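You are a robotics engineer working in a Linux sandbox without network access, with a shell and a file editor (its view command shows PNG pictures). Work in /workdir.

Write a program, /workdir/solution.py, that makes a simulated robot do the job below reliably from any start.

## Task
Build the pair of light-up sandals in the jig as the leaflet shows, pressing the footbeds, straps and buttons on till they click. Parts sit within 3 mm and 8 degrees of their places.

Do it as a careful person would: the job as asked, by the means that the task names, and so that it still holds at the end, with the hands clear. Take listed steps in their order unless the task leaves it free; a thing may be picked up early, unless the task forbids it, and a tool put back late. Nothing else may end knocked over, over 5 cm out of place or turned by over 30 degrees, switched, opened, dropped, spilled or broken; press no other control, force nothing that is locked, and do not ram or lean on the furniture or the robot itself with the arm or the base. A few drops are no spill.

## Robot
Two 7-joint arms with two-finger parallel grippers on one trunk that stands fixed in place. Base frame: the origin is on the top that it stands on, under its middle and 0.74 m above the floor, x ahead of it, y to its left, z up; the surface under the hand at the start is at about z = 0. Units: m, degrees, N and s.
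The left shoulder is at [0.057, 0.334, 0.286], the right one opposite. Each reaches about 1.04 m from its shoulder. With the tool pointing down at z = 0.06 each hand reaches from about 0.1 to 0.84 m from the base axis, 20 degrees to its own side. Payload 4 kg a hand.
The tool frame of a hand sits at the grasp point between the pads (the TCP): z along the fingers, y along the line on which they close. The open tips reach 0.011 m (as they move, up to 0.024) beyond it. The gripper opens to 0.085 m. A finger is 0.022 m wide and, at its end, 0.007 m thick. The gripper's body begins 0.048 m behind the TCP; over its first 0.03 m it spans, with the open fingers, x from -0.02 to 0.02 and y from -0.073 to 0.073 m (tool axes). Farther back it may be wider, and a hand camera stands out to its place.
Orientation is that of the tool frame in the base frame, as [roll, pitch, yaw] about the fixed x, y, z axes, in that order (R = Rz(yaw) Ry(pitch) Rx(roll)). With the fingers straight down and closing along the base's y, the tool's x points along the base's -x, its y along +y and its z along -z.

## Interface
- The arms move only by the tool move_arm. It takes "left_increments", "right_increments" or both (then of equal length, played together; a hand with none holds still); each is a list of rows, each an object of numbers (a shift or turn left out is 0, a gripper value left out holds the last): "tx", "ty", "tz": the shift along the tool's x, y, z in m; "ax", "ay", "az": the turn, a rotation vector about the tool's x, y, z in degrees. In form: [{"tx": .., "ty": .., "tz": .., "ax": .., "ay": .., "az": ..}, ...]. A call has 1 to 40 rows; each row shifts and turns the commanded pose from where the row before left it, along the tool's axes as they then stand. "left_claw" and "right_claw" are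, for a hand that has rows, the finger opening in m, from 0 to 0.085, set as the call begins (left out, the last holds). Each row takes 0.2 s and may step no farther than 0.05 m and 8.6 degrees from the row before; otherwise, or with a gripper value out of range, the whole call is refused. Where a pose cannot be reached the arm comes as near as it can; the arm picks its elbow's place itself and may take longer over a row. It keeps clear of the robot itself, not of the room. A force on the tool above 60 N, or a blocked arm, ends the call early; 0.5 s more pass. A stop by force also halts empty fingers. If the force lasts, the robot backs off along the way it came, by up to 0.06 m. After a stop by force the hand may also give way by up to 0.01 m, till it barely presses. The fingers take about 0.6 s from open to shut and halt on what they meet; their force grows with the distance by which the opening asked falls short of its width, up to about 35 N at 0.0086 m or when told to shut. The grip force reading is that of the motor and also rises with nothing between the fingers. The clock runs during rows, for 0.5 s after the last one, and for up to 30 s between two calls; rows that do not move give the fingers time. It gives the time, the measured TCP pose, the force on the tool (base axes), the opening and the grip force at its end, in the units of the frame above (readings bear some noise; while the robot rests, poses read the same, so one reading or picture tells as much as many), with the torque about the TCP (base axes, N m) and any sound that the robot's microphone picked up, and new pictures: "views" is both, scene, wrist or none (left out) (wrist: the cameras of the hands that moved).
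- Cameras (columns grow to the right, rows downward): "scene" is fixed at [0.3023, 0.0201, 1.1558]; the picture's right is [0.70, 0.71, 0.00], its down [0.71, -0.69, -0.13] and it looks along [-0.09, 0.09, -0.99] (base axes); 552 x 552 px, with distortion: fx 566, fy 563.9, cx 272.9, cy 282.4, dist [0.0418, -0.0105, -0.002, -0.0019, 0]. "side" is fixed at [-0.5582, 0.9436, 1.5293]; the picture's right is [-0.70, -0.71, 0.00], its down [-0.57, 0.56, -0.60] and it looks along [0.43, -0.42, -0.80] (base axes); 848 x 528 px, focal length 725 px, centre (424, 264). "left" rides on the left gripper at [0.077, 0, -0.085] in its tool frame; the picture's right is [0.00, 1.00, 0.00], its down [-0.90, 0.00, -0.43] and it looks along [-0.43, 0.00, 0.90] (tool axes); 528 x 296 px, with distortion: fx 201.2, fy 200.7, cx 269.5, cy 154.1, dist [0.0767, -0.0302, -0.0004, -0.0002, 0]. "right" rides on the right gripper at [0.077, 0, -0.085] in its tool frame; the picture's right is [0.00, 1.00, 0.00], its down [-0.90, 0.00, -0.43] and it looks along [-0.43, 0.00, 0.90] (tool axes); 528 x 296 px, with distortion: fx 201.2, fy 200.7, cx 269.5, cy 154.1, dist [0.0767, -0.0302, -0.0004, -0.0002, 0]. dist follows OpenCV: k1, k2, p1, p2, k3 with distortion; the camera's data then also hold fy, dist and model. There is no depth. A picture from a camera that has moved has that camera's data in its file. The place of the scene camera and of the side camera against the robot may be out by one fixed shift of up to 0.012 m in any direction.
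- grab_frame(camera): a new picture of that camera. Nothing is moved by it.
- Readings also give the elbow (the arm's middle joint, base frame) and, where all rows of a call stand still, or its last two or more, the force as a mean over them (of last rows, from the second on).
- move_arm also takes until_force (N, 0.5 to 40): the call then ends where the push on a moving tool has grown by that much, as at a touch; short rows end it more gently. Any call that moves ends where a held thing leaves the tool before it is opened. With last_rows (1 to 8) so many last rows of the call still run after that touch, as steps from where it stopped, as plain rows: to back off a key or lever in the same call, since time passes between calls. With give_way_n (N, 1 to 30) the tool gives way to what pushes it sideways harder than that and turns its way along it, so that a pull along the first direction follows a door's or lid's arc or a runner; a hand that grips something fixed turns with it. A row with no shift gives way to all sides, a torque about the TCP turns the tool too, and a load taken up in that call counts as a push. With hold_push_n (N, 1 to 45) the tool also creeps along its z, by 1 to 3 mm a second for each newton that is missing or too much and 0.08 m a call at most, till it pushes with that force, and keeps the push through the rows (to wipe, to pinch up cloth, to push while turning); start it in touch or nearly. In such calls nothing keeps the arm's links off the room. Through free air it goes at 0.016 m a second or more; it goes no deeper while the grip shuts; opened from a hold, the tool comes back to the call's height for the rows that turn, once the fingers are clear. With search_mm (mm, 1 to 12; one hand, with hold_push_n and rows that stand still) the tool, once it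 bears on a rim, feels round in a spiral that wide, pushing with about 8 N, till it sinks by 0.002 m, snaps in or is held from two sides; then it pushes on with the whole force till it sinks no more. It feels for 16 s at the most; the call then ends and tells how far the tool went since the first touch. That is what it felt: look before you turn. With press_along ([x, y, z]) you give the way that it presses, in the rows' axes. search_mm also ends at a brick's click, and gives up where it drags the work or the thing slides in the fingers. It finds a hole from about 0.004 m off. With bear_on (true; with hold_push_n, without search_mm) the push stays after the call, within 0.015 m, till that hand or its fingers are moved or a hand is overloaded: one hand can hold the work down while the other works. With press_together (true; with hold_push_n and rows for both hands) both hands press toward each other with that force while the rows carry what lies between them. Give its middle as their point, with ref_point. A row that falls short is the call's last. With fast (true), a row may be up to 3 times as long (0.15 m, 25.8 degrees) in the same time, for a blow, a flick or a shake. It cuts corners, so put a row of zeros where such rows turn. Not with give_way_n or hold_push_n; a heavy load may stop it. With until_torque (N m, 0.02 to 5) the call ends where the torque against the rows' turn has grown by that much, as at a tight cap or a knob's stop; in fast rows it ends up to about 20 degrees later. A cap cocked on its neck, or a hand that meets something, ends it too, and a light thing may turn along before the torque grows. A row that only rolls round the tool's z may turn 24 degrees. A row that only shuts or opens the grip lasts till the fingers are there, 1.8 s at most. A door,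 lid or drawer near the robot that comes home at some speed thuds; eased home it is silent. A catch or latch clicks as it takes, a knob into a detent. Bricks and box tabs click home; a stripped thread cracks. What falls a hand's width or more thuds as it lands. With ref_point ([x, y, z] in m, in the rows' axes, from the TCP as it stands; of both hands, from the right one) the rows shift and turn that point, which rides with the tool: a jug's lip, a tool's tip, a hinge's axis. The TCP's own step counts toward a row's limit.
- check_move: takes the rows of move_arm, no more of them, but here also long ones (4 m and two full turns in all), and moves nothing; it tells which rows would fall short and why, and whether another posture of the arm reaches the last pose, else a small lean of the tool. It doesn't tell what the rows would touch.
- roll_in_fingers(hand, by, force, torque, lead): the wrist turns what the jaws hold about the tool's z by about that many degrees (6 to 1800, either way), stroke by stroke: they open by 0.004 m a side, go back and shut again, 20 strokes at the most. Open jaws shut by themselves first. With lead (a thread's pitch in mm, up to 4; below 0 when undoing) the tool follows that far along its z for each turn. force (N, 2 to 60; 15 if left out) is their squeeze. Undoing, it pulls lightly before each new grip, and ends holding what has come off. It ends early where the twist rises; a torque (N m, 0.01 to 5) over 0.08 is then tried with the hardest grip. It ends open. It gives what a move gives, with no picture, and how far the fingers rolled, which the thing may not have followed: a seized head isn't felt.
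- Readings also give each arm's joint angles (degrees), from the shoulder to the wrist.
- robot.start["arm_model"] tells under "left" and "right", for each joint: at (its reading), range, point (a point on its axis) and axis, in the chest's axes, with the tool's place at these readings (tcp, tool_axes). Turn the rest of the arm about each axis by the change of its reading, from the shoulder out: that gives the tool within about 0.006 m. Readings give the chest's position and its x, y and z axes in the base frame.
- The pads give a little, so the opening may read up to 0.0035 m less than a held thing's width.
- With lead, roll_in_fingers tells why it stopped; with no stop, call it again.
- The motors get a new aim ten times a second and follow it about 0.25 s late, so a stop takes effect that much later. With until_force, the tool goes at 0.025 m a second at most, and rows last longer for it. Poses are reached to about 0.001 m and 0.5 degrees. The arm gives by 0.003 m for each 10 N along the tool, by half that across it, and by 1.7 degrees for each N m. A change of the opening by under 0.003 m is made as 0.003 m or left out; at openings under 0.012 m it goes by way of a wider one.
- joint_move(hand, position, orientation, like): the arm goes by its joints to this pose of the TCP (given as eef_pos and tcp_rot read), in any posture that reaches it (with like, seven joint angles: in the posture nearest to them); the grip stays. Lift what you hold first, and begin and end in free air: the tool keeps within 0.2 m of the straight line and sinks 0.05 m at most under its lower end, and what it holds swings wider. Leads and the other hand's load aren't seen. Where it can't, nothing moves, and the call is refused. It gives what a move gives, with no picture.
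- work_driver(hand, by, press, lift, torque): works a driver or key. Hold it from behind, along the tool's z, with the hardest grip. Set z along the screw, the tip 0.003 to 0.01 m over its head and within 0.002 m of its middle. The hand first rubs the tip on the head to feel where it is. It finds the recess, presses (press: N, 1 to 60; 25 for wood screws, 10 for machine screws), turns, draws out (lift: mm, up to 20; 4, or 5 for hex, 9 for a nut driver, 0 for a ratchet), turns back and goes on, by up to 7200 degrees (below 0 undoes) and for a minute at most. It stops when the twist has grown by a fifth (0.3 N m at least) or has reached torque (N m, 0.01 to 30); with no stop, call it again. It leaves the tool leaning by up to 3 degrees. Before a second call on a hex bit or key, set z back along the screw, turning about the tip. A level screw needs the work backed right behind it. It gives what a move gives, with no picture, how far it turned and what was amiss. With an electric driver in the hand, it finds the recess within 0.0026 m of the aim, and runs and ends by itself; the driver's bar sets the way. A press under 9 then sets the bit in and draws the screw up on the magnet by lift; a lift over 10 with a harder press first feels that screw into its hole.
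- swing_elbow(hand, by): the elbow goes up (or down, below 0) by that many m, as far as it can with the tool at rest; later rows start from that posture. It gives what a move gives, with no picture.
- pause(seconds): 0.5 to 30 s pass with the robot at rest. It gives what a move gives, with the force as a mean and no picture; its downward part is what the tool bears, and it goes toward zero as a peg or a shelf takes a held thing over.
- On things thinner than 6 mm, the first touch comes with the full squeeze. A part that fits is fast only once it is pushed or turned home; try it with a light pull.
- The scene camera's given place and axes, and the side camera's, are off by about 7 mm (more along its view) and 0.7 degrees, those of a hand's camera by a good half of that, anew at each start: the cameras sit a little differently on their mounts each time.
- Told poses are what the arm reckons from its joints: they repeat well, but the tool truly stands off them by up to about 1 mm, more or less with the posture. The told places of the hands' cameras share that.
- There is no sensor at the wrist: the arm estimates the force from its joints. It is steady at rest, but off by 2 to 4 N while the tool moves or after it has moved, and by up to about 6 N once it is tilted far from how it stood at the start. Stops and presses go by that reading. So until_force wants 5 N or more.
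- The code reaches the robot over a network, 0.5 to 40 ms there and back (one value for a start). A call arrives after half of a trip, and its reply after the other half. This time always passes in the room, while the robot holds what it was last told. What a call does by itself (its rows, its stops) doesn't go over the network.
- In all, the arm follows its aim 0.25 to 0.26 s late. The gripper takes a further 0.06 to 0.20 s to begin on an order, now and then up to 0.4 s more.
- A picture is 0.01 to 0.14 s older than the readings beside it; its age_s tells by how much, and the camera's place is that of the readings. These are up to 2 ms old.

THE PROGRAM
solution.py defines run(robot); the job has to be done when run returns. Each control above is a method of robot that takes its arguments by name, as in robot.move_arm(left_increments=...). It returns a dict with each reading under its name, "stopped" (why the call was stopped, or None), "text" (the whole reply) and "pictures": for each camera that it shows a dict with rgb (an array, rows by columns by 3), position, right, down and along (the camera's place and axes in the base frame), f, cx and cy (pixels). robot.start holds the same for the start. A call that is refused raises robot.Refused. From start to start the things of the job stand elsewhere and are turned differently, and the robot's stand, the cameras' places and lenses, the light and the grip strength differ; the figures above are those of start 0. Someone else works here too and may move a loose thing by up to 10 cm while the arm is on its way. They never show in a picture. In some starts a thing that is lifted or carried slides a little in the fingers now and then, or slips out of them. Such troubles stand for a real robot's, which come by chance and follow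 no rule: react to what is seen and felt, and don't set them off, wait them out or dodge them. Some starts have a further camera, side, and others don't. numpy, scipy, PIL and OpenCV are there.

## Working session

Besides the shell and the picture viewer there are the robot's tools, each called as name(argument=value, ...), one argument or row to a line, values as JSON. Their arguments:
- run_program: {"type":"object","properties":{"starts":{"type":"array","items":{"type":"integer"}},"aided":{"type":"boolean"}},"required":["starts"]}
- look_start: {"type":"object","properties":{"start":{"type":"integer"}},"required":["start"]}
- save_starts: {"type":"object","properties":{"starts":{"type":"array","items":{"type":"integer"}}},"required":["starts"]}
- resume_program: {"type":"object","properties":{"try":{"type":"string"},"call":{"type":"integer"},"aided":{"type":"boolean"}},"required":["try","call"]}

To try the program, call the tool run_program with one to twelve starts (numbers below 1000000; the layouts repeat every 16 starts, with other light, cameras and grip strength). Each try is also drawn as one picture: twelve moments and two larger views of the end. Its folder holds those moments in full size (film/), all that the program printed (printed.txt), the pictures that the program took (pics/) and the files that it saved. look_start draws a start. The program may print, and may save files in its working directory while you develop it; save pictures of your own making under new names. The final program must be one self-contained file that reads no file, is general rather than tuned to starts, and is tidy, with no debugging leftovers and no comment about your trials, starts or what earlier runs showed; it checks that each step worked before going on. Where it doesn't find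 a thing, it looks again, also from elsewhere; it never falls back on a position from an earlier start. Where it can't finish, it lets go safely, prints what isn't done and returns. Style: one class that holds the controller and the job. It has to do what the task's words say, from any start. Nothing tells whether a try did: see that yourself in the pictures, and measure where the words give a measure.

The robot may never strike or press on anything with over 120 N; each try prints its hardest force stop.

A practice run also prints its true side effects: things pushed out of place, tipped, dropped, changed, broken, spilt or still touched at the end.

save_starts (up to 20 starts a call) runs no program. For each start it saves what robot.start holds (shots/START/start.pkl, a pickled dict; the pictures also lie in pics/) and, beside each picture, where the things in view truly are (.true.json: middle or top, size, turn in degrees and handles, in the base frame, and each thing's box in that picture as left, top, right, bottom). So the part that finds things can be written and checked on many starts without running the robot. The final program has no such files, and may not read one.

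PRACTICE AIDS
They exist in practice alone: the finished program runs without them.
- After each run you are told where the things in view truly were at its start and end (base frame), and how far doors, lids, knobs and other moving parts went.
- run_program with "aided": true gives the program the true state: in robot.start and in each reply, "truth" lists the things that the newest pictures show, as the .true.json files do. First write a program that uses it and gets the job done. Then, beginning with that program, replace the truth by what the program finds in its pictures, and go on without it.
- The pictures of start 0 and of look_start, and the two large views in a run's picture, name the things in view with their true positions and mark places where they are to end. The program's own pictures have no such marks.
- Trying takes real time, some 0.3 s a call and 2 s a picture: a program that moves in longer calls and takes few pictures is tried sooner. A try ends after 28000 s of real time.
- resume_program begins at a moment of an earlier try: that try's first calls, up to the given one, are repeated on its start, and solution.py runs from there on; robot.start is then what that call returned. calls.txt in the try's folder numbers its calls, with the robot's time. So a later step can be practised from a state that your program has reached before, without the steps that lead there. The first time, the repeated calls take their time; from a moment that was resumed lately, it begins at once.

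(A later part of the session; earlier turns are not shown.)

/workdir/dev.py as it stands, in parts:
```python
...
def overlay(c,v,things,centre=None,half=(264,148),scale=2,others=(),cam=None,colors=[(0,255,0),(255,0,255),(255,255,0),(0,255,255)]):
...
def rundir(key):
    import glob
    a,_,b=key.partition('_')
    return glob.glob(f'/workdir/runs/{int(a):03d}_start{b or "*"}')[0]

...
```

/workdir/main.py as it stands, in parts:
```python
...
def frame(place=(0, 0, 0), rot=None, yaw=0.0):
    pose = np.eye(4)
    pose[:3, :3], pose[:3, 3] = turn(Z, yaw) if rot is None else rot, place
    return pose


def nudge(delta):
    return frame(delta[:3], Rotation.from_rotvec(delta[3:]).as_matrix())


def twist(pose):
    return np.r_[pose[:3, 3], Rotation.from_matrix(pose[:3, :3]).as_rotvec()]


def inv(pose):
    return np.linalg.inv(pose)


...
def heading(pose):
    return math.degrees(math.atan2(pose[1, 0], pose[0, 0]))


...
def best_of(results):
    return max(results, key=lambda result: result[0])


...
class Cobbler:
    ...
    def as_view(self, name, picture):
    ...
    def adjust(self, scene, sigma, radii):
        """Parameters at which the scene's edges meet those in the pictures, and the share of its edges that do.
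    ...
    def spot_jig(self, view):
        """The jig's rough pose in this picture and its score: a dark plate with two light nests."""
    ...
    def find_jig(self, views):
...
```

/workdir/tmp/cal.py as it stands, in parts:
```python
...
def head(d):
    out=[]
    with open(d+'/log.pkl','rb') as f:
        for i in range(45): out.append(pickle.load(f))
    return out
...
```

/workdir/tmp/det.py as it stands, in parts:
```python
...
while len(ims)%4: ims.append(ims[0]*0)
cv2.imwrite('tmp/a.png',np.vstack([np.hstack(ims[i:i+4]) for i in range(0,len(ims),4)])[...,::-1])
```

```bash
cd /workdir; cat src/6_pick.py
```

```text
    # ------------------------------------------------------------ planning a grip

    def obstacles(self, parts, around):
        """Points on the jig and on these parts within the gripper's span of a place."""
        dots = np.vstack([carry(pose, model["dots"]) for model, pose in [(self.jig_model, self.jig), *self.bodies(parts)]])
        return dots[length((dots - around)[:, :2]) < np.minimum(0.11 + 2 * dots[:, 2], 0.2)]

    @staticmethod
    def finger_room(tool, width, dots):
        """Least distance of these points from the gripper as it straddles something of this width."""
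        half, tip = width / 2 + MARGIN, tip_reach(width)
        x, y, z = carry(inv(tool), dots).T
        boxes = [(0, 0.011, half + 0.008, tip), (0, 0.009, half + 0.019, tip - 0.014), (0, 0.02, half + 0.032, tip - 0.036),
                 (0, 0.04, 0.073, -0.048), (0.078, 0.023, 0.025, -0.072), (-0.04, 0.028, 0.03, -0.097)]
        return math.sqrt(min(((abs(x - ahead) - deep).clip(0) ** 2 + (abs(y) - wide).clip(0) ** 2
                              + (z - end).clip(0) ** 2).min(initial=0.01) for ahead, deep, wide, end in boxes))

    def fitting_holds(self, kind, poses, dots):
        """The holds in which a part that stands upright in one of these poses can be taken and then fitted.

        A hold has a cost, the tool's pose, the part's width, the span to be straddled, and the turn that the closing
        fingers give the part."""
        point, width, angle = kind["grip"]
        for pose, yaw in itertools.product(poses, (0, 180)):
            options = []
            for offset in (0, 0.004, -0.004):
                tool = pose @ frame(point, down(yaw + angle)) @ frame([offset, 0, -tip_reach(width)])
                room = self.finger_room(tool, width, dots)
                if room > 0.001:
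                    options.append((150 * abs(offset) + 2 * math.exp(-room / 0.004), tool))
            if options:
                cost, tool = min(options, key=lambda option: option[0])
                yield dict(cost=cost, tool=tool, width=width, span=width, turn=frame(), final=True)

    def fetching_holds(self, kind, pose, dots, twists):
        """The holds in which a part can be taken however it lies, to be set down more nearly upright.

        Fingers that are twisted about the vertical turn a low part as they close. A tall part would topple, so they
        are tilted sideways instead."""
        own = carry(pose, kind["model"]["dots"])
        for (point, width, angle), yaw, twisted, lean in itertools.product(
                kind["handles"], range(0, 360, min(kind["period"], 180)), twists, (0, 14, -14, 26, -26, 38, 47, *LEANS)):
            skew, roll = (0, twisted) if np.ptp(own[:, 2]) > 0.03 else (twisted, 0)
            handle, span = carry(pose, point), width + 0.0005 * abs(twisted)
            tip = tip_reach(width) - width / 2 * math.sin(math.radians(abs(roll)))
            swing = frame(handle, yaw=skew) @ frame(-handle)
            axis = (swing @ pose)[:3, :3] @ turn(Z, yaw + angle) @ Y
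            slope, options = math.degrees(math.asin(np.clip(axis[2], -1, 1))) + roll, []
            if abs(slope) > 35 or span + 2 * MARGIN > OPEN or roll and not 0.008 < width < 0.03:
                continue
            rot = down(math.degrees(math.atan2(-axis[0], axis[1]))) @ turn(X, -slope) @ turn(Y, lean)
            wanted = upright_lean(rot.T @ (swing @ pose)[:3, :3])
            cost = abs(lean) / 36 + (abs(slope) + abs(skew)) / 20 + abs(wanted - np.clip(wanted, *LEANS)) / 12
            for offset, depth in itertools.product((0, 0.004, -0.004, 0.008, -0.008), (0.007, 0.002, -0.001)):
                tool = frame(handle, rot) @ frame([offset, 0, depth - tip])
                tool = raised(tool, max(own[:, 2].min() + 0.002 - tip_height(tool, width), 0))
                x, _, z = carry(inv(tool), handle)
                inset = 0.0047 - math.hypot(max(abs(x) - 0.0058, 0), max(z - tip + 0.0047, 0))
                if inset > -0.001:
                    options.append((cost + 100 * abs(x) + 2 * math.exp(-inset / 0.002), tool))
            for cost, tool in sorted(options, key=lambda option: option[0]):
                _, y, z = carry(inv(tool), own).T
                high = z < tip - 0.014 if width > 0.008 else own[:, 2] > tip_height(tool, width)
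                near = np.vstack([dots, own[(abs(y) > span / 2 + 0.002) & high | (z < -0.045)]])
                room = self.finger_room(tool, span, near)
                if room > 0.001 and self.finger_room(raised(tool, 0.02), span, near) > 0.001:
                    yield dict(cost=cost + 2 * math.exp(-room / 0.004), tool=tool, width=width, span=span, turn=swing,
                               final=False)
                    break

    def seat(self, side, kind):
        """Where a part belongs."""
        return self.jig @ frame(np.array([NEST_X[side], 0, NEST_FLOOR]) / 1000 + kind["seat"])

    def ways_in(self, side, kind, grip):
        """Paths of the tool down to the part's seat, for a part that lies so in the hand, and how crowded they are.

        Fingers well behind their proper place would catch on the outsole's rim, which narrows toward the heel."""
        seat, support = self.seat(side, kind), self.sandals[side].get(kind.get("stud"))
        dots = self.obstacles([part for part in self.built() if part is not support], seat[:3, 3])
        tools, (point, width, _) = [twin @ inv(grip) for twin in twins(kind, seat)], kind["grip"]
        rooms = np.array([self.finger_room(raised(tool, 0 if kind["force"] else kind["inside"]), width, dots)
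                          for tool in tools])
        behind = [(inv(seat) @ tool)[1, 3] < point[1] - 0.0065 for tool in tools]
        return ([[raised(tool, LIFT - seat[2, 3]), tool] for tool in tools],
                np.where(behind, np.inf, 2 * np.exp(-rooms / 0.004)))

    def onward_costs(self, side, kind, grips):
        """For each hand and each of these grips, the cost of taking the part to its seat."""
        paths, crowding = (np.concatenate(column) for column in zip(*(self.ways_in(side, kind, grip) for grip in grips)))
        return np.array([(self.rank(hand, paths, kind["grip"][1])[0] + crowding).reshape(len(grips), -1).min(1)
                         for hand in SIDES])

    def approach(self, side, part):
        """Bring a hand above the part, if possible in a hold in which it can fit it; gives the hand and the hold.

        The hold also tells how the part lies between the open fingers, and between the closed ones."""
        kind, pose = part["kind"], part["pose"]
        dots = self.obstacles([other for other in self.loose + self.built() if other is not part], pose[:3, 3])
        for holds in (self.fitting_holds(kind, twins(kind, pose) if side and on_bench(pose) else [], dots),
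                      self.fetching_holds(kind, pose, dots, [0]), self.fetching_holds(kind, pose, dots, [16, -16, 30, -30])):
            holds = [dict(hold, lie=inv(hold["tool"]) @ pose, grip=inv(hold["tool"]) @ hold["turn"] @ pose) for hold in holds
                     if all(length(twist(inv(hold["tool"]) @ tool) * np.repeat([20, 1], 3)) > 0.3 for tool in self.shunned)]
            if holds:
                costs, tools, spans, grips = ([hold[key] for hold in holds] for key in ("cost", "tool", "span", "grip"))
                costs = np.array(costs) + (self.onward_costs(side, kind, grips) if holds[0]["final"] else 0)
                reached = self.reach(SIDES, [[raised(tool, LIFT), tool] for tool in tools], costs,
                                     openings=np.array(spans) + 2 * MARGIN)
                if reached:
                    return reached[0], holds[reached[1]]
        self.shunned, self.hindrance = [], self.neighbour(part)
        if self.hindrance is None:
            self.forget(part)
            self.lose(pose[:3, 3], fallen=not on_bench(pose))
        raise RuntimeError("no hand can get at it")

    def neighbour(self, part):
        """One of the loose parts that stand closest and highest around this one, or None."""
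        options = [(0.0, None)]
        for other in self.loose:
            dots = carry(other["pose"], other["kind"]["model"]["dots"]) - middle(part["kind"], part["pose"])
            if other is not part:
                options.append(((0.045 + 2 * dots[:, 2] - length(dots[:, :2])).max() * self.random.uniform(0.3, 1), other))
        return best_of(options)[1]

    # ------------------------------------------------------------ picking up and putting down

    def look_again(self, hand, part):
        """The part as a new picture shows it, or None."""
        view, kind = self.look(hand), part["kind"]
        self.forget(part)
        self.take_stock(view)
        for other in self.loose:
            if other["kind"] is kind and length((other["pose"] - part["pose"])[:3, 3]) < 0.02:
                return other
        pose, quality = self.fit(view, kind["model"], part["pose"], (3, 3, 0, 0, 0, 5 * (kind["period"] > 30)))
        if quality < 0.6 or any(self.overlap(other, part) for other in self.loose):
            return None
        self.loose.append(dict(part, pose=pose))
        return self.loose[-1]

    def hover(self, side, part):
        """Hold open fingers above the part, seen anew if it can be; gives the part, the hand and the hold."""
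        for _ in range(4):
            hand, hold = self.approach(side, part)
            self.straddle = hold["span"] + 2 * MARGIN
            self.move(hand, claw=self.straddle, rest=2)
            seen = self.look_again(hand, part) if on_bench(part["pose"]) else part
            if seen is None and any(self.overlap(other, part) for other in self.loose):
                break
            part = seen or part
            part["pose"] = min(twins(part["kind"], part["pose"]),
                               key=lambda pose: length(twist(inv(self.aim[hand] @ hold["lie"]) @ pose)[3:]))
            tool = part["pose"] @ inv(hold["lie"])
            miss = twist(inv(self.aim[hand]) @ raised(tool, LIFT))
            dots = self.obstacles([other for other in self.loose + self.built() if other is not part], tool[:3, 3])
            if length(miss[:3]) < 0.008 and length(miss[3:]) < 0.27 and self.finger_room(tool, hold["span"], dots) > 0.0005:
                return part, hand, hold
        self.lose(part["pose"][:3, 3])
        raise RuntimeError("it isn't where it was")

    def look_closely(self, hand, part):
        """The part with its pose as it is seen from just above; raises if it isn't there."""
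        kind, pose, sure = part["kind"], part["pose"], any(part is other for other in self.loose)
        pose, quality = self.fit(self.look(hand), kind["model"], pose, (2, 2, 0, 0, 0, 6 * (kind["period"] > 30)),
                                 (5, 3, 2) if sure else (8, 5, 3, 2))
        if quality < (0.4 if sure else 0.55):
            self.rise(hand)
            pose, part = part["pose"], sure and self.look_again(hand, part)
            if not part or length((part["pose"] - pose)[:3, 3]) > 0.002:
                puzzling = len(self.shunned) > 2
                self.forget(puzzling and part)
                self.lose(pose[:3, 3], fallen=puzzling)
                raise RuntimeError("it isn't where it was")
        part["pose"] = pose
        return part

    def pick(self, side, part):
        """Take the part up; tells whether the grip is one in which it can be fitted."""
        self.last_place = part["pose"][:3, 3]
        part, hand, hold = self.hover(side, part)
        kind, tool = part["kind"], part["pose"] @ inv(hold["lie"])
        self.shunned.append(tool)
        above = carry(part["pose"], kind["model"]["dots"])[:, 2].max() - tip_height(tool, hold["span"]) + 0.016
        touched = self.move(hand, raised(tool, above), rest=1, until_force=7)
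        if not touched and on_bench(part["pose"]):
            part = self.look_closely(hand, part)
            tool = part["pose"] @ inv(hold["lie"])
            self.move(hand, raised(tool, above))
        self.forget(part)
        if touched or self.move(hand, tool, step=0.004, until_force=7) or not self.grasp(hand, kind, hold, tool):
            self.doubted = part["pose"][2, :3]
            self.lose(part["pose"][:3, 3], fallen=True)
            raise RuntimeError("the fingers didn't get hold of it")
        self.move(hand, raised(self.aim[hand], 0.01), step=0.004)
        self.rise(hand)
        if hold["final"]:
            self.see_load(self.look(hand), 0.0025)
        return hold["final"]

    def grasp(self, hand, kind, hold, tool):
        """Close the fingers, which are meant to be at this tool pose; tells whether they hold the part.

        As a soft part gives way the robot may take it for lost and halt the fingers; they are then told anew."""
        claw = hold["width"] - SQUEEZE
        for _ in range(6):
            before = self.opening(hand)
            if self.move(hand, claw=claw, rest=3):
                claw = min(claw, self.opening(hand) - LEAST_STROKE)
            elif abs(self.opening(hand) - before) < 0.0004:
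                break
        miss = self.opening(hand) - hold["width"]
        if self.is_empty(hand) or (abs(miss) > 0.0025 if is_small(kind) else miss > 0.005):
            return False
        grip = nudge(twist(inv(self.tool(hand)) @ tool) * [1, 0, 1, 0, 1, 0]) @ hold["grip"]
        self.held = dict(hand=hand, kind=kind, grip=grip, width=hold["width"], gap=self.opening(hand), trusted=True)
        self.feel_load()
        return True

    def is_empty(self, hand):
        return self.reading[hand + "_finger_force"] < 1.5 or self.opening(hand) < 0.0012

    def feel_load(self):
        """Follow the held part as it squashes or springs back between the fingers; raises if it is gone."""
        held, hand = self.held, self.held["hand"]
        force, gap = self.reading[hand + "_finger_force"], self.opening(hand)
        if self.is_empty(hand):
            self.held = None
            self.lose(self.tool(hand)[:3, 3], fallen=True)
            raise RuntimeError("it slipped out of the fingers")
        grip = raised(held["grip"], tip_reach(gap) - tip_reach(held["gap"]))
        share = min((gap + force / PAD_STIFFNESS) / held["width"], 1)
        held.update(grip=grip, gap=gap, model=squashed(held["kind"]["model"], grip, share))

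    def see_load(self, view, limit):
        """Update how the part lies in the hand from this picture; raises if it has shifted by more than the limit."""
        held, tool = self.held, view["tool"]
        before, tips = tool @ held["grip"], tool @ frame(tip_reach(held["gap"]) * Z)
        spread = ((0.7, 0.5, 0.1, 0.2, 0.4, 1) if held["kind"]["period"] == 360 else
                  (0.7, 0.03, 0.05, 0.03, 0.2, 0.03 if is_small(held["kind"]) else 0.4))
        pose, quality = self.fit(view, held["model"], before, spread, (4, 3, 2), tips)
        if quality > 0.3:
            held["grip"], view["hiders"][1] = inv(tool) @ pose, (held["model"], pose)
            if length((pose @ inv(before) @ tips - tips)[:3, 3]) > limit:
                raise RuntimeError("it has slid in the fingers")

    def let_go(self, hand):
        self.held = None
        self.move(hand, claw=max(self.straddle, self.opening(hand)), rest=2)
        self.rise(hand)

    def rise(self, hand):
        """Go straight up, slowly at first, to the height for travelling."""
        centres, radii = self.balls(hand, self.joints(hand)[None], self.opening(hand))
        missing = LIFT - (centres[0, :, 2] - radii).min()
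        if missing > 0.006:
            heights = np.r_[0.004, 0.009, 0.015, np.arange(0.03, missing, 0.02), missing, missing].clip(0, missing)
            self.play(hand, [raised(self.aim[hand], height) for height in heights])

    def get_clear(self):
        """Free the working hand from whatever it was doing; it keeps what it holds properly."""
        if self.active and not self.held and self.reading[self.active + "_finger_force"] > 1:
            self.let_go(self.active)
        elif self.active:
            self.rise(self.active)

    def free_poses(self, kind, rest):
        """Poses on the bench in which a part that rests so would lie clear of everything, with their costs."""
        tree = cKDTree(np.vstack([carry(pose, model["dots"])[:, :2] for model, pose in
                                  [(self.jig_model, self.jig), *self.bodies(self.loose + self.built())]]))
        dots = carry(rest, kind["model"]["dots"][::len(kind["model"]["dots"]) // 60 + 1])
        for cell, unseen in zip(self.cells, self.unseen):
            place = carry(self.jig, cell) * [1, 1, 0]
            if abs(cell[1]) < 0.25 and abs(cell[0]) < 0.55 and abs(cell[:2]).max() > 0.12:
                spans = [length((place - arm["shoulder"])[:2]) for arm in self.arms.values()]
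                for yaw in range(0, 360, 45):
                    points = carry(frame(place, yaw=yaw), dots)
                    room = min(tree.query(points[:, :2])[0].min(), self.room_gap(points).min())
                    if room > 0.015:
                        awkward = sum(max(0.3 - span, span - 0.62, 0) for span in spans)
                        yield 10 * awkward + unseen + 2 * math.exp(-room / 0.02), frame(place, yaw=yaw) @ rest

    def set_aside(self, side):
        """Put the held part down on a free spot, as nearly upright as the hand can lean.

        If it is upright and meant for a side, the spot is one from which a hand can take it to its seat."""
        hand, kind, grip, width = (self.held[key] for key in ("hand", "kind", "grip", "width"))
        wanted, roll = upright_lean(grip), np.clip(math.degrees(math.asin(grip[1, 2])), -35, 35)
        for attempt in range(8):
            lean = np.clip(wanted, *np.multiply(LEANS, 1 - attempt // 2 * 0.2))
            rest = frame(rot=down(0) @ turn(X, -roll) @ turn(Y, lean)) @ grip
            upright, dots = rest[2, 2] > 0.985, carry(rest, kind["model"]["dots"])
            rest = frame([*-dots.mean(0)[:2], -dots[:, 2].min()]) @ rest
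            above = max(-tip_height(rest @ inv(grip), width), 0)
            spots = sorted(self.free_poses(kind, rest), key=lambda spot: spot[0] + self.random.uniform(0, 0.5 + attempt))
            paths, costs, regrips = [], [], []
            for cost, pose in spots[:120]:
                tool, dots = raised(pose @ inv(grip), above), self.obstacles(self.loose + self.built(), pose[:3, 3])
                flat = frame(pose[:3, 3] * [1, 1, 0], yaw=heading(pose))
                holds = list(self.fitting_holds(kind, [flat], dots))
                if len(holds) == 2 and self.finger_room(tool, width, dots) > 0.006:
                    paths.append([raised(tool, LIFT), tool])
                    costs.append(cost + holds[0]["cost"])
                    regrips += [[raised(hold["tool"], LIFT), hold["tool"]] for hold in holds]
                    next_grips = [inv(hold["tool"]) @ flat for hold in holds]
            if paths and side and upright:
                again = np.array([self.rank(other, regrips, OPEN)[0].reshape(-1, 2) for other in SIDES])
                costs = costs + (again + self.onward_costs(side, kind, next_grips)[:, None]).min((0, 2)).clip(0, 20)
            reached = paths and self.reach([hand], paths, np.array(costs))
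            if reached and self.put_down(paths[reached[1]][1], upright):
                return
        raise RuntimeError("there is no free spot for it")

    def put_down(self, tool, upright):
        """Lower the held part to the bench and let go of it, unless a new picture shows something in the way."""
        hand, kind, width, pose = self.held["hand"], self.held["kind"], self.held["width"], tool @ self.held["grip"]
        self.take_stock(self.look(hand))
        dots = self.obstacles(self.loose, tool[:3, 3])
        gap = cKDTree(carry(pose, kind["model"]["dots"])[:, :2]).query(dots[:, :2])[0].min(initial=1)
        if gap < 0.008 or self.finger_room(tool, width, dots) < 0.003:
            return False
        self.move(hand, raised(tool, 0.025))
        self.move(hand, raised(tool, -0.006), step=0.003, until_force=5)
        self.last_place = pose[:3, 3] * [1, 1, 0]
        if upright and self.held["trusted"] and abs(self.tool(hand) - tool)[2, 3] < 0.004:
            self.loose.append(dict(kind=kind, pose=frame(self.last_place, yaw=heading(pose)), worth=1.0))
        else:
            self.lose(self.last_place, fallen=True)
        self.held = None
        self.move(hand, claw=max(width, self.opening(hand) + LEAST_STROKE), rest=3)
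        self.let_go(hand)
        return True
```

```bash
cd /workdir; cat src/7_place.py src/9_end.py; cat dev.py harness.py st.py wrap_normal.py wrap_drop.py
```

```text
    # ------------------------------------------------------------ fitting a part

    def see_seat(self, view, side, kind, seat):
        """The seat as this picture shows it, or None; judged by what the part goes into or onto, or by its neighbour."""
        shift, sandal = seat @ inv(self.seat(side, kind)), self.sandals[side]
        side = side if sandal else self.other(side)
        support = self.sandals[side].get(kind.get("stud", side + " outsole"))
        model, before = (support["kind"]["model"], support["pose"]) if support else (self.jig_model, self.jig)
        if sandal and "stud" not in kind:
            model = outsole_shape(side, min(len(sandal) - 1, 3))
        others = [(part["kind"]["model"], shift @ part["pose"]) for part in self.built() if part is not support]
        pose, quality = self.fit(view, model, shift @ before, (1.5, 1.5, 0.1, 0.03, 0.03, 1), others=others)
        return pose @ inv(before) @ inv(shift) @ seat if quality > 0.3 else None

    def home(self, hand, kind, seat):
        """The pose of the tool at which the held part would sit in this seat."""
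        return min((twin @ inv(self.held["grip"]) for twin in twins(kind, seat)),
                   key=lambda tool: length(twist(inv(self.aim[hand]) @ tool)[3:]))

    def align(self, side, hand, kind):
        """Hold the part just above its seat, looking at both from afar and from near; gives the seat as it was seen.

        From afar the part may hide its seat, and near its pocket an inlay's edges can't be told from the pocket's."""
        view, seat = self.look(hand), self.seat(side, kind)
        self.see_load(view, 0.0018)
        seen = self.see_seat(view, side, kind, seat)
        seat = seat if seen is None else seen
        home = self.home(hand, kind, seat)
        self.move(hand, raised(home, kind["entry"] + 0.03))
        if self.move(hand, raised(home, kind["entry"] + 0.008), step=0.005, rest=3, until_force=7):
            raise RuntimeError("something is in the way")
        view = self.look(hand)
        if kind["force"]:
            self.see_load(view, 0.0018)
        seat = self.see_seat(view, side, kind, seat)
        if seat is None:
            raise RuntimeError("its seat isn't where it should be")
        return seat

    def enter(self, hand, kind, home):
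        """Lower the part over its seat, at one spot after the other, till it goes past the rim."""
        for x, y in [(0, 0), *circle(0.0009, 6)[[0, 3, 1, 4, 2, 5]], *circle(0.0018, 12)]:
            spot = home @ frame([x, y, 0])
            self.move(hand, raised(spot, kind["entry"] + 0.0034))
            if self.sink(hand, raised(spot, kind["inside"])):
                return
            self.move(hand, raised(self.aim[hand], 0.004))
        self.held["trusted"], self.doubted = False, Z
        raise RuntimeError("it doesn't go into its seat")

    def push(self, hand, force):
        """Push straight down till a click is heard or the force is reached, then ease off."""
        for _ in range(round(force / STIFFNESS / 0.002) + 3):
            if self.clicked or self.lag(hand) * STIFFNESS > force:
                break
            self.move(hand, raised(self.aim[hand], -0.002))
        self.move(hand, raised(self.aim[hand], max(self.lag(hand) - 0.0005, 0)), step=0.004)

    def press_from_above(self, hand, kind, seat, force):
        """Press on the part with the finger tips; gives how far it then stands above its seat."""
        y, top, opening = kind["top"]
        tool = frame(carry(seat, np.array([0, y, top + tip_reach(opening)])), self.aim[hand][:3, :3])
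        self.move(hand, raised(tool, 0.035), claw=opening, rest=3)
        self.move(hand, raised(tool, -0.001), step=0.004, until_force=7)
        self.push(hand, force)
        height = (self.tool(hand) - tool)[2, 3]
        self.rise(hand)
        return height

    def confirm(self, side, hand, kind, seat):
        """Count the part as fitted if it clicks or lies flush and, if it is an outsole, is seen in its nest."""
        if not kind["clicks"]:
            fitted = self.press_from_above(hand, kind, seat, 7) < 0.0012
        else:
            if not self.clicked:
                self.press_from_above(hand, kind, seat, 38)
            fitted = self.clicked
        if fitted and not self.sandals[side]:
            pose, quality = self.fit(self.look(hand), kind["model"], seat, (1.5, 1.5, 0.1, 0.03, 0.03, 3),
                                     others=self.bodies(self.built()))
            fitted = quality > 0.5 and length((pose - seat)[:3, 3]) < 0.003
        if fitted:
            self.sandals[side][kind["name"]] = dict(kind=kind, pose=self.seat(side, kind))
        return fitted

    def place(self, side):
        """Bring the held part into its seat and push it home."""
        hand, kind = self.held["hand"], self.held["kind"]
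        if not self.reach([hand], *self.ways_in(side, kind, self.held["grip"])):
            raise RuntimeError("the hand can't get to its seat")
        seat, self.clicked = self.align(side, hand, kind), False
        self.enter(hand, kind, self.home(hand, kind, seat))
        if kind["force"]:
            self.push(hand, kind["force"])
        else:
            self.straddle = self.held["width"] + LEAST_STROKE
        self.let_go(hand)
        if not self.confirm(side, hand, kind, seat):
            self.lose(seat[:3, 3], fallen=True)
            raise RuntimeError("it doesn't sit in its seat")

    def settle(self, part):
        """If the part is an inlay that has fallen into an empty pocket, press it in; tells whether it sits there now."""
        kind = part["kind"]
        for side, name in self.todo():
            if name == kind["name"] and not kind["force"] and length(
                    middle(kind, part["pose"]) - middle(kind, self.seat(side, kind))) < 0.008:
                grip = inv(frame((kind["top"][1] + tip_reach(0)) * Z, down(90)))
                reached, self.clicked = self.reach(SIDES, *self.ways_in(side, kind, grip)), False
                if reached and self.confirm(side, reached[0], kind, self.seat(side, kind)):
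                    self.forget(part)
                    return True
        return False

    # ------------------------------------------------------------ the job

    def install(self, side, kind):
        """Bring a part of this kind to its seat, beginning again from wherever it lies after a mishap."""
        self.last_place, self.shunned = carry(self.jig, X * (-0.4 if side == "left" else 0.4)), []
        for _ in range(20):
            try:
                self.get_clear()
                if self.held:
                    self.set_aside(side if self.held["kind"] is kind else None)
                hindrance, self.hindrance = self.hindrance, None
                if hindrance:
                    self.pick(None, hindrance)
                    continue
                part = self.find(kind)
                if part is None:
                    break
                if not self.settle(part) and self.pick(side, part):
                    self.place(side)
                if kind["name"] in self.sandals[side]:
                    return
            except self.troubles as trouble:
                self.note(f"{kind['name']} for the {side} sandal: {trouble}")
        raise RuntimeError(f"the {kind['name']} for the {side} sandal couldn't be fitted")

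    def todo(self):
        return [(side, step.format(side)) for step in STEPS for side in SIDES
                if step.format(side) not in self.sandals[side]]

    def prepare(self):
        """Find the jig and the leaflet, learn how both hands' cameras sit, and find the parts."""
        views = [self.as_view(name, picture) for name, picture in self.robot.start["pictures"].items()]
        self.find_jig(views)
        views = self.find_leaflet([view for view in views if view["name"] in SIDES])
        self.park("right")
        close_ups = self.calibrate("left") + self.calibrate("right")
        self.find_leaflet([dict(view, camera=view["tool"] @ self.mount[view["name"]]) for view in views])
        for view in close_ups:
            self.take_stock(view)
        self.survey()

    def finish(self):
        """Put down what is still in the hand, if need be right where it is, and take the hands clear."""
        for attempt in range(4):
            try:
                self.get_clear()
                if self.held and attempt < 2:
                    self.set_aside(None)
                elif self.held:
                    self.move(self.active, raised(self.aim[self.active], -0.3), step=0.008, until_force=6)
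                    self.let_go(self.active)
                return self.active and self.park(self.active)
            except self.troubles as trouble:
                self.note(trouble)

    def build(self):
        try:
            self.prepare()
            while self.todo():
                side, name = self.todo()[0]
                self.install(side, self.kinds[name])
        except self.troubles as trouble:
            self.note(trouble)
        self.finish()
        left = [f"{name} of the {side} sandal" for side, name in self.todo()]
        self.note("not done: " + ", ".join(left) if left else "both sandals are built")

def run(robot):
    Cobbler(robot).build()
"""Recording wrapper and replay robot (development only)."""
import pickle, sys, traceback, numpy as np
np.set_printoptions(precision=2,suppress=True,linewidth=220)
class Recorder:
    def __init__(s,robot,start=None):
        s._r=robot; s.start=start or robot.start; s.Refused=robot.Refused; s._f=open('log.pkl','wb'); pickle.dump(('start',{},start or robot.start),s._f); s.n=0
    def __getattr__(s,name):
        def call(**kw):
            s.n+=1
            try: out=getattr(s._r,name)(**kw)
            except s.Refused as e:
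                pickle.dump((name,kw,str(e)),s._f); s._f.flush(); s.refusals=s.__dict__.get('refusals',0)+1; raise
            pickle.dump((name,kw,out),s._f); s._f.flush(); return out
        return call
def records(path):
    out=[]
    with open(path,'rb') as f:
        while True:
            try: out.append(pickle.load(f))
            except (EOFError,pickle.UnpicklingError): return out
            if isinstance(out[-1],tuple) and out[-1][0]=='offset': out+=[('skip',{},'')]*(out.pop()[2])
class End(BaseException): pass
class Replay:
    class Refused(Exception): pass
        s.log=records(path); s.start=s.log[0][2]; s.n=0
    def __getattr__(s,name):
        def call(**kw):
            s.n+=1
            if s.n>=len(s.log) or s.log[s.n][0]!=name: raise End(f'call {s.n}: {name}')
            out=s.log[s.n][2]
            if isinstance(out,str): raise s.Refused(out)
            return out
        return call
import types, cv2
def views(path,mounts=None):
    """Cobbler and {call number: view} of a recorded run."""
    import main
    L=records(path); c=main.Cobbler(types.SimpleNamespace(start=L[0][2],Refused=KeyError)); V={}
    if mounts: c.mount.update(mounts)
    for i,(n,kw,out) in enumerate(L):
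        if isinstance(out,str): continue
        if 'left_eef_pos' in out: c.reading=out
        if n=='grab_frame': V[i]=c.as_view(kw['camera'],out['pictures'][kw['camera']])
    return c,V,L
def overlay(c,v,things,centre=None,half=(264,148),scale=2,others=(),cam=None,colors=[(0,255,0),(255,0,255),(255,255,0),(0,255,255)]):
    from main import inv,carry
    cam=v['camera'] if cam is None else cam
    ctr=np.array([264,148.]) if centre is None else c.pixels(v,carry(inv(cam),np.array(centre,float))); half=np.broadcast_to(half,2)
    M=np.array([[scale,0,(half[0]-ctr[0])*scale],[0,scale,(half[1]-ctr[1])*scale]])
    im=cv2.warpAffine(v['rgb'],M,(int(2*half[0]*scale),int(2*half[1]*scale)),flags=cv2.INTER_CUBIC).clip(0,255).astype(np.uint8)
    for k,(m,P) in enumerate(things):
        p=c.outline(v,m,inv(cam)@P,[(a,inv(cam)@b) for a,b in others if a is not m])[0]; at=c.pixels(v,carry(inv(cam)@P,p))
        for a in at@M[:,:2].T+M[:,2]: cv2.circle(im,tuple(np.round(a*16).astype(int).tolist()),12,colors[k%len(colors)],-1,cv2.LINE_AA,4)
    return im

def traced(base):
    """Subclass that writes what it does into out.txt and its fits into fits.pkl."""
    import main, time
    from main import twist, inv, heading, length
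    class T(base):
        patience=10
        def __init__(s,robot):
            s.out=open('out.txt','w'); s.fits=open('fits.pkl','wb'); s.t0=time.time(); s.depth=0; s.ctx=[]
            base.__init__(s,robot)
        def w(s,*a):
            print(f"{s.robot.n:4d} {s.reading['time']:6.1f} r{time.time()-s.t0:4.0f}",'  '*len(s.ctx),*a,file=s.out,flush=True)
        def note(s,*a):
            s.w('NOTE',*a)
            base.note(s,f'#{s.robot.n}',*[str(x)[:130] for x in a]); s.notes=getattr(s,'notes',0)+1
            if s.notes>s.patience: raise End()
        def fit(s,view,model,pose,spread,*a,**k):
            P,q=base.fit(s,view,model,pose,spread,*a,**k)
            who=sys._getframe(1).f_code.co_name
            if not who.startswith('recognise'):
                d=twist(inv(pose)@P); s.w('fit',who,'q%.2f'%q,'d',d[:3]*1e3,np.degrees(d[3:]),'at',P[:3,3]*1e3,'%.1f'%heading(P))
                pickle.dump(dict(n=s.robot.n,who=who,view={k_:v for k_,v in view.items() if k_!='rgb'},model=model,before=pose,pose=P,q=q,others=k.get('others',())),s.fits); s.fits.flush()
            return P,q
        def play(s,hand,poses,claw=None,**how):
            try: return base.play(s,hand,poses,claw,**how)
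            finally:
                r=s.reading; who=[f.name for f in traceback.extract_stack()[-4:-1] if f.name not in('move','play')][-1]
                extra={k:v for k,v in r.items() if not k.startswith(('left','right','chest')) and k not in('text','time','pictures','truth') and v}
                s.w(who,hand[0],'z%.1f'%(s.tool(hand)[2,3]*1e3),'err',(s.tool(hand)-s.aim[hand])[:3,3]*1e3,'F',r[hand+'_contact_force'],'w%.1f'%(r[hand+'_gripper_width']*1e3),'g',r[hand+'_finger_force'],extra or '')
    def wrapm(name,show):
        def f(s,*a,**k):
            s.w('>',name,show(s,*a)); s.ctx.append(name)
            try: return getattr(super(T,s),name)(*a,**k)
            finally: s.ctx.pop()
        setattr(T,name,f)
    def snap(s,side,kind):
        pack=lambda p:dict(p,kind=p['kind']['name'])
        st={k:getattr(s,k) for k in STATE}; st.update(loose=[pack(p) for p in s.loose],sandals={a:{n:pack(p) for n,p in d.items()} for a,d in s.sandals.items()})
        pickle.dump(st,open(f'state_{s.robot.n}.pkl','wb'))
        return f"==== {side} {kind['name']}"
    wrapm('install',snap)
    wrapm('pick',lambda s,side,p:f"{p['pose'][:2,3]*1e3} {heading(p['pose']):.0f} worth {p['worth']:.2f}")
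    wrapm('place',lambda s,*a:'')
    wrapm('set_aside',lambda s,*a:'')
    wrapm('press_from_above',lambda s,*a:'')
    wrapm('search',lambda s,*a:'')
    wrapm('enter',lambda s,h,k,home:f"home z {home[2,3]*1e3:.1f}")
    wrapm('travel',lambda s,h,t,q:f"{h} {t[:3,3]*1e3} yaw {heading(t):.0f} lean {np.degrees(np.arccos(-t[2,2].clip(-1,1))):.0f}")
    return T

STATE='reading aim resting mount jig leaflet unseen active straddle arms random last_place interest'.split()
def resumed(cls,robot,run,n):
    """cls in the state that it had at call n of that run."""
    import glob
    d=rundir(run); r=Recorder(robot,pickle.load(open(d+'/log.pkl','rb'))[2]); r.n=n
    pickle.dump(('offset',{},n),r._f)
    c=cls(r); st=pickle.load(open(f'{d}/state_{n}.pkl','rb')); un=lambda p:dict(p,kind=c.kinds[p['kind']])
    c.__dict__.update(st); c.loose=[un(p) for p in c.loose]; c.sandals={a:{k:un(p) for k,p in x.items()} for a,x in c.sandals.items()}
    c.prepare=lambda:True
    return c

def go(c):
    import time
    t=time.time()
    try: c.build()
    except End: print('gave up')
    print('refusals',c.robot.__dict__.get('refusals',0),'real %.0f'%(time.time()-t))

def rundir(key):
    import glob
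    a,_,b=key.partition('_')
    return glob.glob(f'/workdir/runs/{int(a):03d}_start{b or "*"}')[0]

def offline(run,n,cls=None):
    """A Cobbler in the state of call n of that run, without a robot."""
    import main
    d=rundir(run); start=pickle.load(open(d+'/log.pkl','rb'))[2]
    c=(cls or main.Cobbler)(types.SimpleNamespace(start=start,Refused=KeyError)); st=pickle.load(open(f'{d}/state_{n}.pkl','rb')); un=lambda p:dict(p,kind=c.kinds[p['kind']])
    arms=c.arms; c.__dict__.update(st); c.arms=arms; c.loose=[un(p) for p in c.loose]; c.sandals={a:{k:un(p) for k,p in x.items()} for a,x in c.sandals.items()}
    return c

def replay(run,n,cls=None):
    """A Cobbler in the state of call n of that run, with a robot that repeats the run's replies from there."""
    c=offline(run,n,cls); r=Replay(rundir(run)+'/log.pkl'); r.n=n; c.robot=r; c.troubles=(RuntimeError,r.Refused)
    return c
"""Development only: lets go of parts in mid-carry, to try the recoveries."""
import os,re,numpy as np,dev
from main import *
class Fail(BaseException): pass
def dropper(base,chance=0.7,only=None,seed=None):
    class D(base):
        patience=10**6
        def __init__(s,robot):
            base.__init__(s,robot); s.plan=None; s.rng=np.random.default_rng(seed or int(re.search(r'(\d+)_start(\d+)',os.getcwd()).expand(r'\1\2'))); s.log=[]; s.stats=[]
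        def note(s,*a):
            s.w('NOTE',*a); s.log.append(f"#{s.robot.n} "+str(a[0]).split(': ')[-1][:28])
            if s.ctx and len(s.log)>7: raise Fail()
        def drop(s,phase):
            if not s.held or s.plan!=phase: return
            s.plan=None; held,s.held=s.held,None; hand=held['hand']; s.w('DROP',phase); s.dropped=s.robot.n,phase
            d=turn(Z,s.rng.uniform(0,360))@X*s.rng.uniform(0,0.07)*(phase!='low'); goal=frame(d)@s.aim[hand]
            if phase!='low': goal=goal@frame(rot=turn(Y,s.rng.uniform(-20,20)))@frame(rot=turn(X,s.rng.uniform(-10,10)))
            if not np.isfinite(s.rank(hand,[[s.aim[hand],goal]],OPEN)[0][0]): goal=s.aim[hand]
            start=s.aim[hand]; way=twist(inv(start)@goal); n=max(int(length(way[3:])/0.12)+1,4)
            s.play(hand,[start@nudge(way*(k+1)/n) for k in range(n)]+[goal],claw=max(held['width'],s.opening(hand))+0.004)
            s.move(hand,claw=held['width']-SQUEEZE,rest=3); s.held=held; s.feel_load()
        def travel(s,hand,tool,posture):
            s.drop('lift')
            if s.held and s.plan=='way':
                way=s.route(hand,posture,True)
                if way:
                    q=s.joints(hand); q=q+(way[0]-q)*s.rng.uniform(0.2,0.9); pose=s.chain(s.arms[hand],q[None])[2][0]
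                    base.travel(s,hand,pose,q); s.drop('way')
            return base.travel(s,hand,tool,posture)
        def align(s,side,hand,kind):
            s.drop('over')
            if s.plan=='low':
                s.move(hand,raised(s.aim[hand],-s.rng.uniform(0,LIFT-s.seat(side,kind)[2,3]-0.03))); s.drop('low')
            return base.align(s,side,hand,kind)
        def install(s,side,kind):
            s.log=[]; s.dropped=None; t=s.reading['time']; n=s.robot.n; ok=True
            s.plan=s.rng.choice(['lift','way','over','low'],p=[0.3,0.35,0.2,0.15]) if s.rng.uniform()<chance and (not only or re.search(only,kind['name'])) else None
            try: base.install(s,side,kind)
            except (Fail,RuntimeError):
                ok=False; s.sandals[side][kind['name']]=dict(kind=kind,pose=s.seat(side,kind)); s.fallen=False; s.hindrance=None
            dt=s.reading['time']-t; s.stats.append((bool(s.dropped),ok,dt)); s.w('RESULT',ok,side,kind['name'],s.dropped,'%.0f s'%dt,s.log)
            if not ok or len(s.log)>1+bool(s.dropped): print('ok' if ok else 'FAIL',n,side[0],kind['name'].split()[-1 if kind['period']==360 and 'heel' not in kind['name'] else 0],s.dropped and s.dropped[1],'%.0fs'%dt,'; '.join(s.log[bool(s.dropped):][:3]),len(s.log))
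            if sum(not x[1] for x in s.stats)>2: raise dev.End()
        def build(s):
            try: base.build(s)
            finally: print('drops',sum(x[0] for x in s.stats),'failed',sum(not x[1] for x in s.stats),'of',len(s.stats))
    return D
"""st.py run n [to] [name=regex] : story of the install that begins at call n"""
import sys,re,dev,main,numpy as np
d=dev.rundir(sys.argv[1]); a=int(sys.argv[2]); o=dict(x.split('=') for x in sys.argv[3:] if '=' in x); b=[int(x) for x in sys.argv[3:] if '=' not in x]; b=b[0] if b else None
ev=[]; name=None; started=False
for l in open(d+'/out.txt'):
    n=int(l[:4]); t=re.sub(r'\s+',' ',l[18:]).replace('[ ','[').replace(' ]',']').strip()
    if '====' in t and n<=a and not (started and n>a): name=t.split('==== ')[1].split(' ',1)[1]; ev=[]; started=n==a
    elif '====' in t and (b is None or n>b): b=b or n; break
    if n<a or (b and n>b): continue
    if re.search(o.get('show','NOTE|DROP|> pick|> place|set_aside|STUDY|> search|fit|> enter|press_from_above$'),t) or ' grasp ' in l or 'stopped' in t or 'heard' in t:
        t=re.sub(r'err \[.*?\] F \[.*?\] ','',t); t=re.sub(r'(\d+\.\d)\d+',r'\1',t) if 'fit' not in t else re.sub(r'(q\d\.\d\d).*? at',r'\1 at',t); t=t.replace('stopped in row','row').replace("{'stopped': ",'').replace('the force on the tool changed by as much as was asked','force')
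        t=re.sub(r'NOTE .*?sandal: ','NOTE ',t)
        if ev and (t.startswith('> search') and ev[-1][1].startswith('> search')): ev[-1]=(ev[-1][0],ev[-1][1]+'+')
        elif ev and t.startswith('grasp') and ev[-1][1].startswith('grasp'): ev[-1]=(n,t[:100])
        else: ev.append((n,t[:100]))
L=dev.records(d+'/log.pkl'); seen=[]; last=None; pat=o.get('name',name.replace('left ','').replace('right ',''))
for i,(nm,kw,out) in enumerate(L[:(b or len(L))+1]):
    if isinstance(out,str): continue
    if 'left_eef_pos' in out: last=out
    for t in out.get('truth') or []:
        if re.search(pat,str(t.get('name'))):
            c=np.array(t['centre'])*1e3; near=min(np.linalg.norm(np.array(last[h+'_eef_pos'])*1e3-c) if last[h+'_finger_force']>1 else 999 for h in('left','right'))
            key=np.r_[c,t['yaw']/3,t['tilt']/3]
            if (near<70 and 'all' not in o) or any(abs(key-k).max()<2.5 for k in seen): continue
            seen.append(key)
            if i>=a: ev.append((i+0.5,f"      TRUE {t['name']} {c.round().astype(int)} yaw {t['yaw']:.0f} tilt {t['tilt']}"))
print(name)
for n,t in sorted(ev,key=lambda e:e[0])[:int(o.get('max',70))]: print(int(n),t)
import sys; sys.path.insert(0,'/workdir')
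from main import *
import dev
def run(robot):
    dev.go(dev.traced(Cobbler)(dev.Recorder(robot)))
import sys; sys.path.insert(0,'/workdir')
from main import *
import dev,harness
def run(robot):
    dev.go(harness.dropper(dev.traced(Cobbler))(dev.Recorder(robot)))
```

```bash
cd /workdir; cat tmp/cal.py; cat py; head -40 runs/025_start47/out.txt | cut -c1-170
```

```text
import sys,dev,main,numpy as np,types,glob,pickle,time,itertools
from main import *
from multiprocessing import Pool
def head(d):
    out=[]
    with open(d+'/log.pkl','rb') as f:
        for i in range(45): out.append(pickle.load(f))
    return out
def one(d):
    L=head(d); c=Cobbler(types.SimpleNamespace(start=L[0][2],Refused=KeyError)); told=dict(c.mount); V={'left':[],'right':[]}
    c.find_jig([c.as_view(n,p) for n,p in L[0][2]['pictures'].items()])
    for n,kw,out in L[1:]:
        if isinstance(out,str): continue
        if 'left_eef_pos' in out: c.reading=out
        if n=='grab_frame' and kw['camera'] in V:
            v=c.as_view(kw['camera'],out['pictures'][kw['camera']])
            if len(V['right'])<3 and abs(v['camera'][2,3]-0.24)<0.06 and len(V[kw['camera']])<3: V[kw['camera']].append(v)
    s=d[5:]; J=[]
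    for h in SIDES:
        q,m,j=c.learn_mount(h,V[h]); e=twist(inv(told[h])@m); J.append(j)
        s+=' | %s n%d q%.2f %s %s'%(h[0],len(V[h]),q,(e[:3]*1e3).round(1),np.degrees(e[3:]).round(1))
    e=twist(inv(J[0])@J[1])
    return s+' | dj %s %.1f'%((e[:3]*1e3).round(1),np.degrees(e[5]))
if __name__=='__main__':
    for s in Pool(2).imap(one,sorted(sum((glob.glob(f'runs/{int(r):03d}_*') for r in sys.argv[1:]),[]))): print(s,flush=True)
#!/bin/sh
PYTHONPATH=/workdir:$PYTHONPATH exec python3 "$@"
   0    0.0 r   3  > travel right [ 444.9 -330.   660. ] yaw -0 lean 50
   1    9.7 r   8  > travel left [288.1  164.   156.98] yaw 180 lean 0
   4   23.4 r  17  > travel left [276.   176.1  156.98] yaw -90 lean 0
   6   28.7 r  22  > travel left [276.   151.9  156.98] yaw 90 lean 0
   8   38.6 r  30  > travel left [282.05 174.47 156.98] yaw -120 lean 0
  10   51.4 r  39  > travel left [282.05 153.53 156.98] yaw 120 lean 0
  12   64.4 r  48  > travel left [263.9  164.   156.98] yaw 0 lean 0
  14   71.2 r  64  > travel right [287.84 170.01 158.51] yaw 180 lean 0
  14   71.2 r  64    > travel left [444.9 330.  660. ] yaw -0 lean 50
  17   85.4 r  73  > travel right [275.75 182.11 158.51] yaw -90 lean 0
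  19   99.7 r  83  > travel right [275.75 157.92 158.51] yaw 90 lean 0
  21  109.4 r  97  > search 
  21  109.4 r  97    > travel left [306.37 530.27 196.01] yaw 180 lean 0
  21  109.4 r  97      > travel right [ 444.9 -330.   660. ] yaw -0 lean 50
  24  127.8 r 111  > search 
  24  127.8 r 111    > travel left [123.06 590.97 196.01] yaw -30 lean 0
  26  141.8 r 120  > search 
  26  141.8 r 120    > travel left [453.61 681.93 196.01] yaw -60 lean 0
  28  145.1 r 123  > search 
  28  145.1 r 123    > travel left [482.97 440.45 196.01] yaw 0 lean 0
  30  150.8 r 129  > search 
  30  150.8 r 129    > travel left [ 394.52 -248.13  196.01] yaw -60 lean 0
  33  157.2 r 135  > search 
  33  157.2 r 135    > travel left [ 124.46 -188.39  196.01] yaw -60 lean 0
  35  160.8 r 139  > search 
  35  160.8 r 140    > travel left [ 200.78 -313.72  188.89] yaw -150 lean 15
  38  168.5 r 146  > search 
  38  168.5 r 146    > travel left [ 385.28 -329.03  178.42] yaw 150 lean 25
  40  172.4 r 152  > search 
  40  172.4 r 152    > travel left [453.67 -38.71 196.01] yaw -30 lean 0
  42  180.6 r 160  > search 
  42  180.6 r 160    > travel left [ 306.81 -158.85  196.01] yaw -150 lean 0
  44  187.5 r 167  > search 
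  44  187.5 r 167    > travel left [200.02 466.28 188.89] yaw -150 lean 15
  47  202.2 r 182  > search 
  47  202.2 r 182    > travel left [153.61 678.62 196.01] yaw 60 lean 0
  49  212.6 r 194  > install ==== left left outsole
  49  212.6 r 194    > pick [320.18 355.4 ] -98 worth 0.51
  49  212.6 r 194      > travel left [311.85 376.18 142.74] yaw -8 lean 0
  51  219.2 r 199      hover l z143.0 err [0.35 0.12 0.26] F [0.6, 0.8, -1.7] w32.0 g 0.0 
```

```bash
cd /workdir; cat > tmp/cal2.py <<'E'
import sys,dev,main,numpy as np,types,cv2
from main import *
sys.path.insert(0,'tmp')
from cal import head
d=dev.rundir(sys.argv[1]); hand=sys.argv[2]
L=head(d); c=Cobbler(types.SimpleNamespace(start=L[0][2],Refused=KeyError)); told=dict(c.mount); V={'left':[],'right':[]}
c.find_jig([c.as_view(n,p) for n,p in L[0][2]['pictures'].items()]); print('first',c.jig[:3,3],heading(c.jig))
for n,kw,out in L[1:]:
    if isinstance(out,str): continue
    if 'left_eef_pos' in out: c.reading=out
    if n=='grab_frame' and kw['camera'] in V and len(V[kw['camera']])<3: V[kw['camera']].append(c.as_view(kw['camera'],out['pictures'][kw['camera']]))
views=V[hand]
def fingers(mount): return [(view, view["tool"] @ mount, *view["hiders"][0], []) for view in views]
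def everything(mount, jig): return fingers(mount) + [(view, view["tool"] @ mount, c.jig_model, jig, view["hiders"]) for view in views]
results=[]
for shift in 0.005 * np.vstack([np.zeros(3), np.eye(3), -np.eye(3), 2 * Z, -2 * Z]):
    guess = c.mount[hand] @ frame(shift)
    delta, quality = c.adjust(lambda d: fingers(guess @ nudge(d)), np.repeat([0.008, 0.002], 3), (12, 6, 3, 2))
    results.append((quality, guess @ nudge(delta))); e=twist(inv(told[hand])@results[-1][1]); print('q%.2f'%quality,e[:3]*1e3,np.degrees(e[3:]))
mount=best_of(results)[1]
sigma = np.array([0.003] * 3 + [0.015] * 3 + [0.01, 0.01, 0.002, 1e-6, 1e-6, 0.1]); R=[]
for view in views:
    s,jig = c.spot_jig(dict(view, camera=view["tool"] @ mount)); print('spot',s,jig[:3,3],heading(jig))
    delta, quality = c.adjust(lambda d: everything(mount @ nudge(d[:6]), jig @ nudge(d[6:])), sigma,(8, 8, 5, 3, 2))
    m,j=mount @ nudge(delta[:6]), jig @ nudge(delta[6:]); e=twist(inv(told[hand])@m); print('  q%.2f'%quality,e[:3]*1e3,np.degrees(e[3:]),j[:3,3]*1e3,heading(j)); R.append((quality,m,j))
q,m,j=best_of(R)
ims=[dev.overlay(c,v,[(c.jig_model,j),v['hiders'][0]],cam=v['tool']@m,scale=1.6,others=v['hiders']) for v in views]
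cv2.imwrite('tmp/a.png',np.vstack(ims)[...,::-1])
E
./py tmp/cal2.py 25_47 left; ./py tmp/cal2.py 25_47 right; ./py tmp/cal2.py 25_47 left >/dev/null
```

```text
first [0.28 0.16 0.  ] -89.99999999999999
q0.43 [-1.45 -0.25  9.  ] [-0.05 -0.15 -0.18]
q0.32 [  7.51  -0.04 -12.59] [ 0.05  0.05 -0.06]
q0.52 [0.86 5.09 4.98] [-0.16  0.07 -0.06]
q0.43 [-1.45 -0.25  9.  ] [-0.05 -0.15 -0.18]
q0.53 [-3.98  5.08  5.05] [-0.17 -0.33 -0.47]
q0.23 [ 2.88 -3.1   2.2 ] [ 0.05 -0.07 -0.1 ]
q0.29 [-1.18  0.33  9.19] [ 0.01 -0.3  -0.55]
q0.44 [-1.44 -0.25  9.  ] [-0.05 -0.15 -0.18]
q0.26 [ 3.59 -1.08 -4.44] [0.08 0.12 0.13]
spot 0.761452317237854 [0.28 0.17 0.  ] -89.99999999999999
  q0.67 [1.88 0.75 9.7 ] [-1.7  -1.61  2.56] [276.57 170.02   0.78] -93.06875107349182
spot 0.7355660796165466 [0.28 0.17 0.  ] -89.99999999999999
  q0.65 [-4.62  2.11  7.39] [-1.63  0.42  0.18] [276.27 169.95   3.68] -90.07493121755218
spot 0.6661368608474731 [0.27 0.17 0.  ] -89.99999999999999
  q0.65 [-3.63  1.77  7.84] [-1.66  0.11  0.54] [276.31 169.97   3.1 ] -90.52989792579471
first [0.28 0.16 0.  ] -89.99999999999999
q0.75 [-0.52 -0.45 -3.77] [0.08 0.26 0.33]
q0.76 [-0.49 -0.46 -3.77] [0.08 0.24 0.32]
q0.76 [-0.52 -0.44 -3.76] [0.08 0.26 0.33]
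q0.76 [-0.5  -0.43 -3.78] [0.09 0.25 0.32]
q0.75 [-0.52 -0.44 -3.78] [0.08 0.26 0.33]
q0.75 [-0.52 -0.44 -3.77] [0.08 0.26 0.32]
q0.75 [-0.49 -0.46 -3.76] [0.08 0.25 0.32]
q0.77 [-0.48 -0.46 -3.77] [0.08 0.24 0.32]
q0.75 [-0.5  -0.45 -3.77] [0.08 0.25 0.32]
spot 0.7351473569869995 [0.28 0.17 0.  ] -89.99999999999999
  q0.91 [-1.14 -0.13 -3.86] [0.25 0.54 0.29] [274.98 170.25   0.39] -89.94390817008215
spot 0.7383871078491211 [0.28 0.17 0.  ] -89.99999999999999
  q0.91 [-1.14 -0.13 -3.86] [0.25 0.54 0.29] [274.98 170.25   0.39] -89.94390817008215
spot 0.7235322594642639 [0.27 0.17 0.  ] -89.99999999999999
  q0.91 [-1.11 -0.12 -3.87] [0.26 0.53 0.31] [274.98 170.25   0.4 ] -89.96184565867189
```

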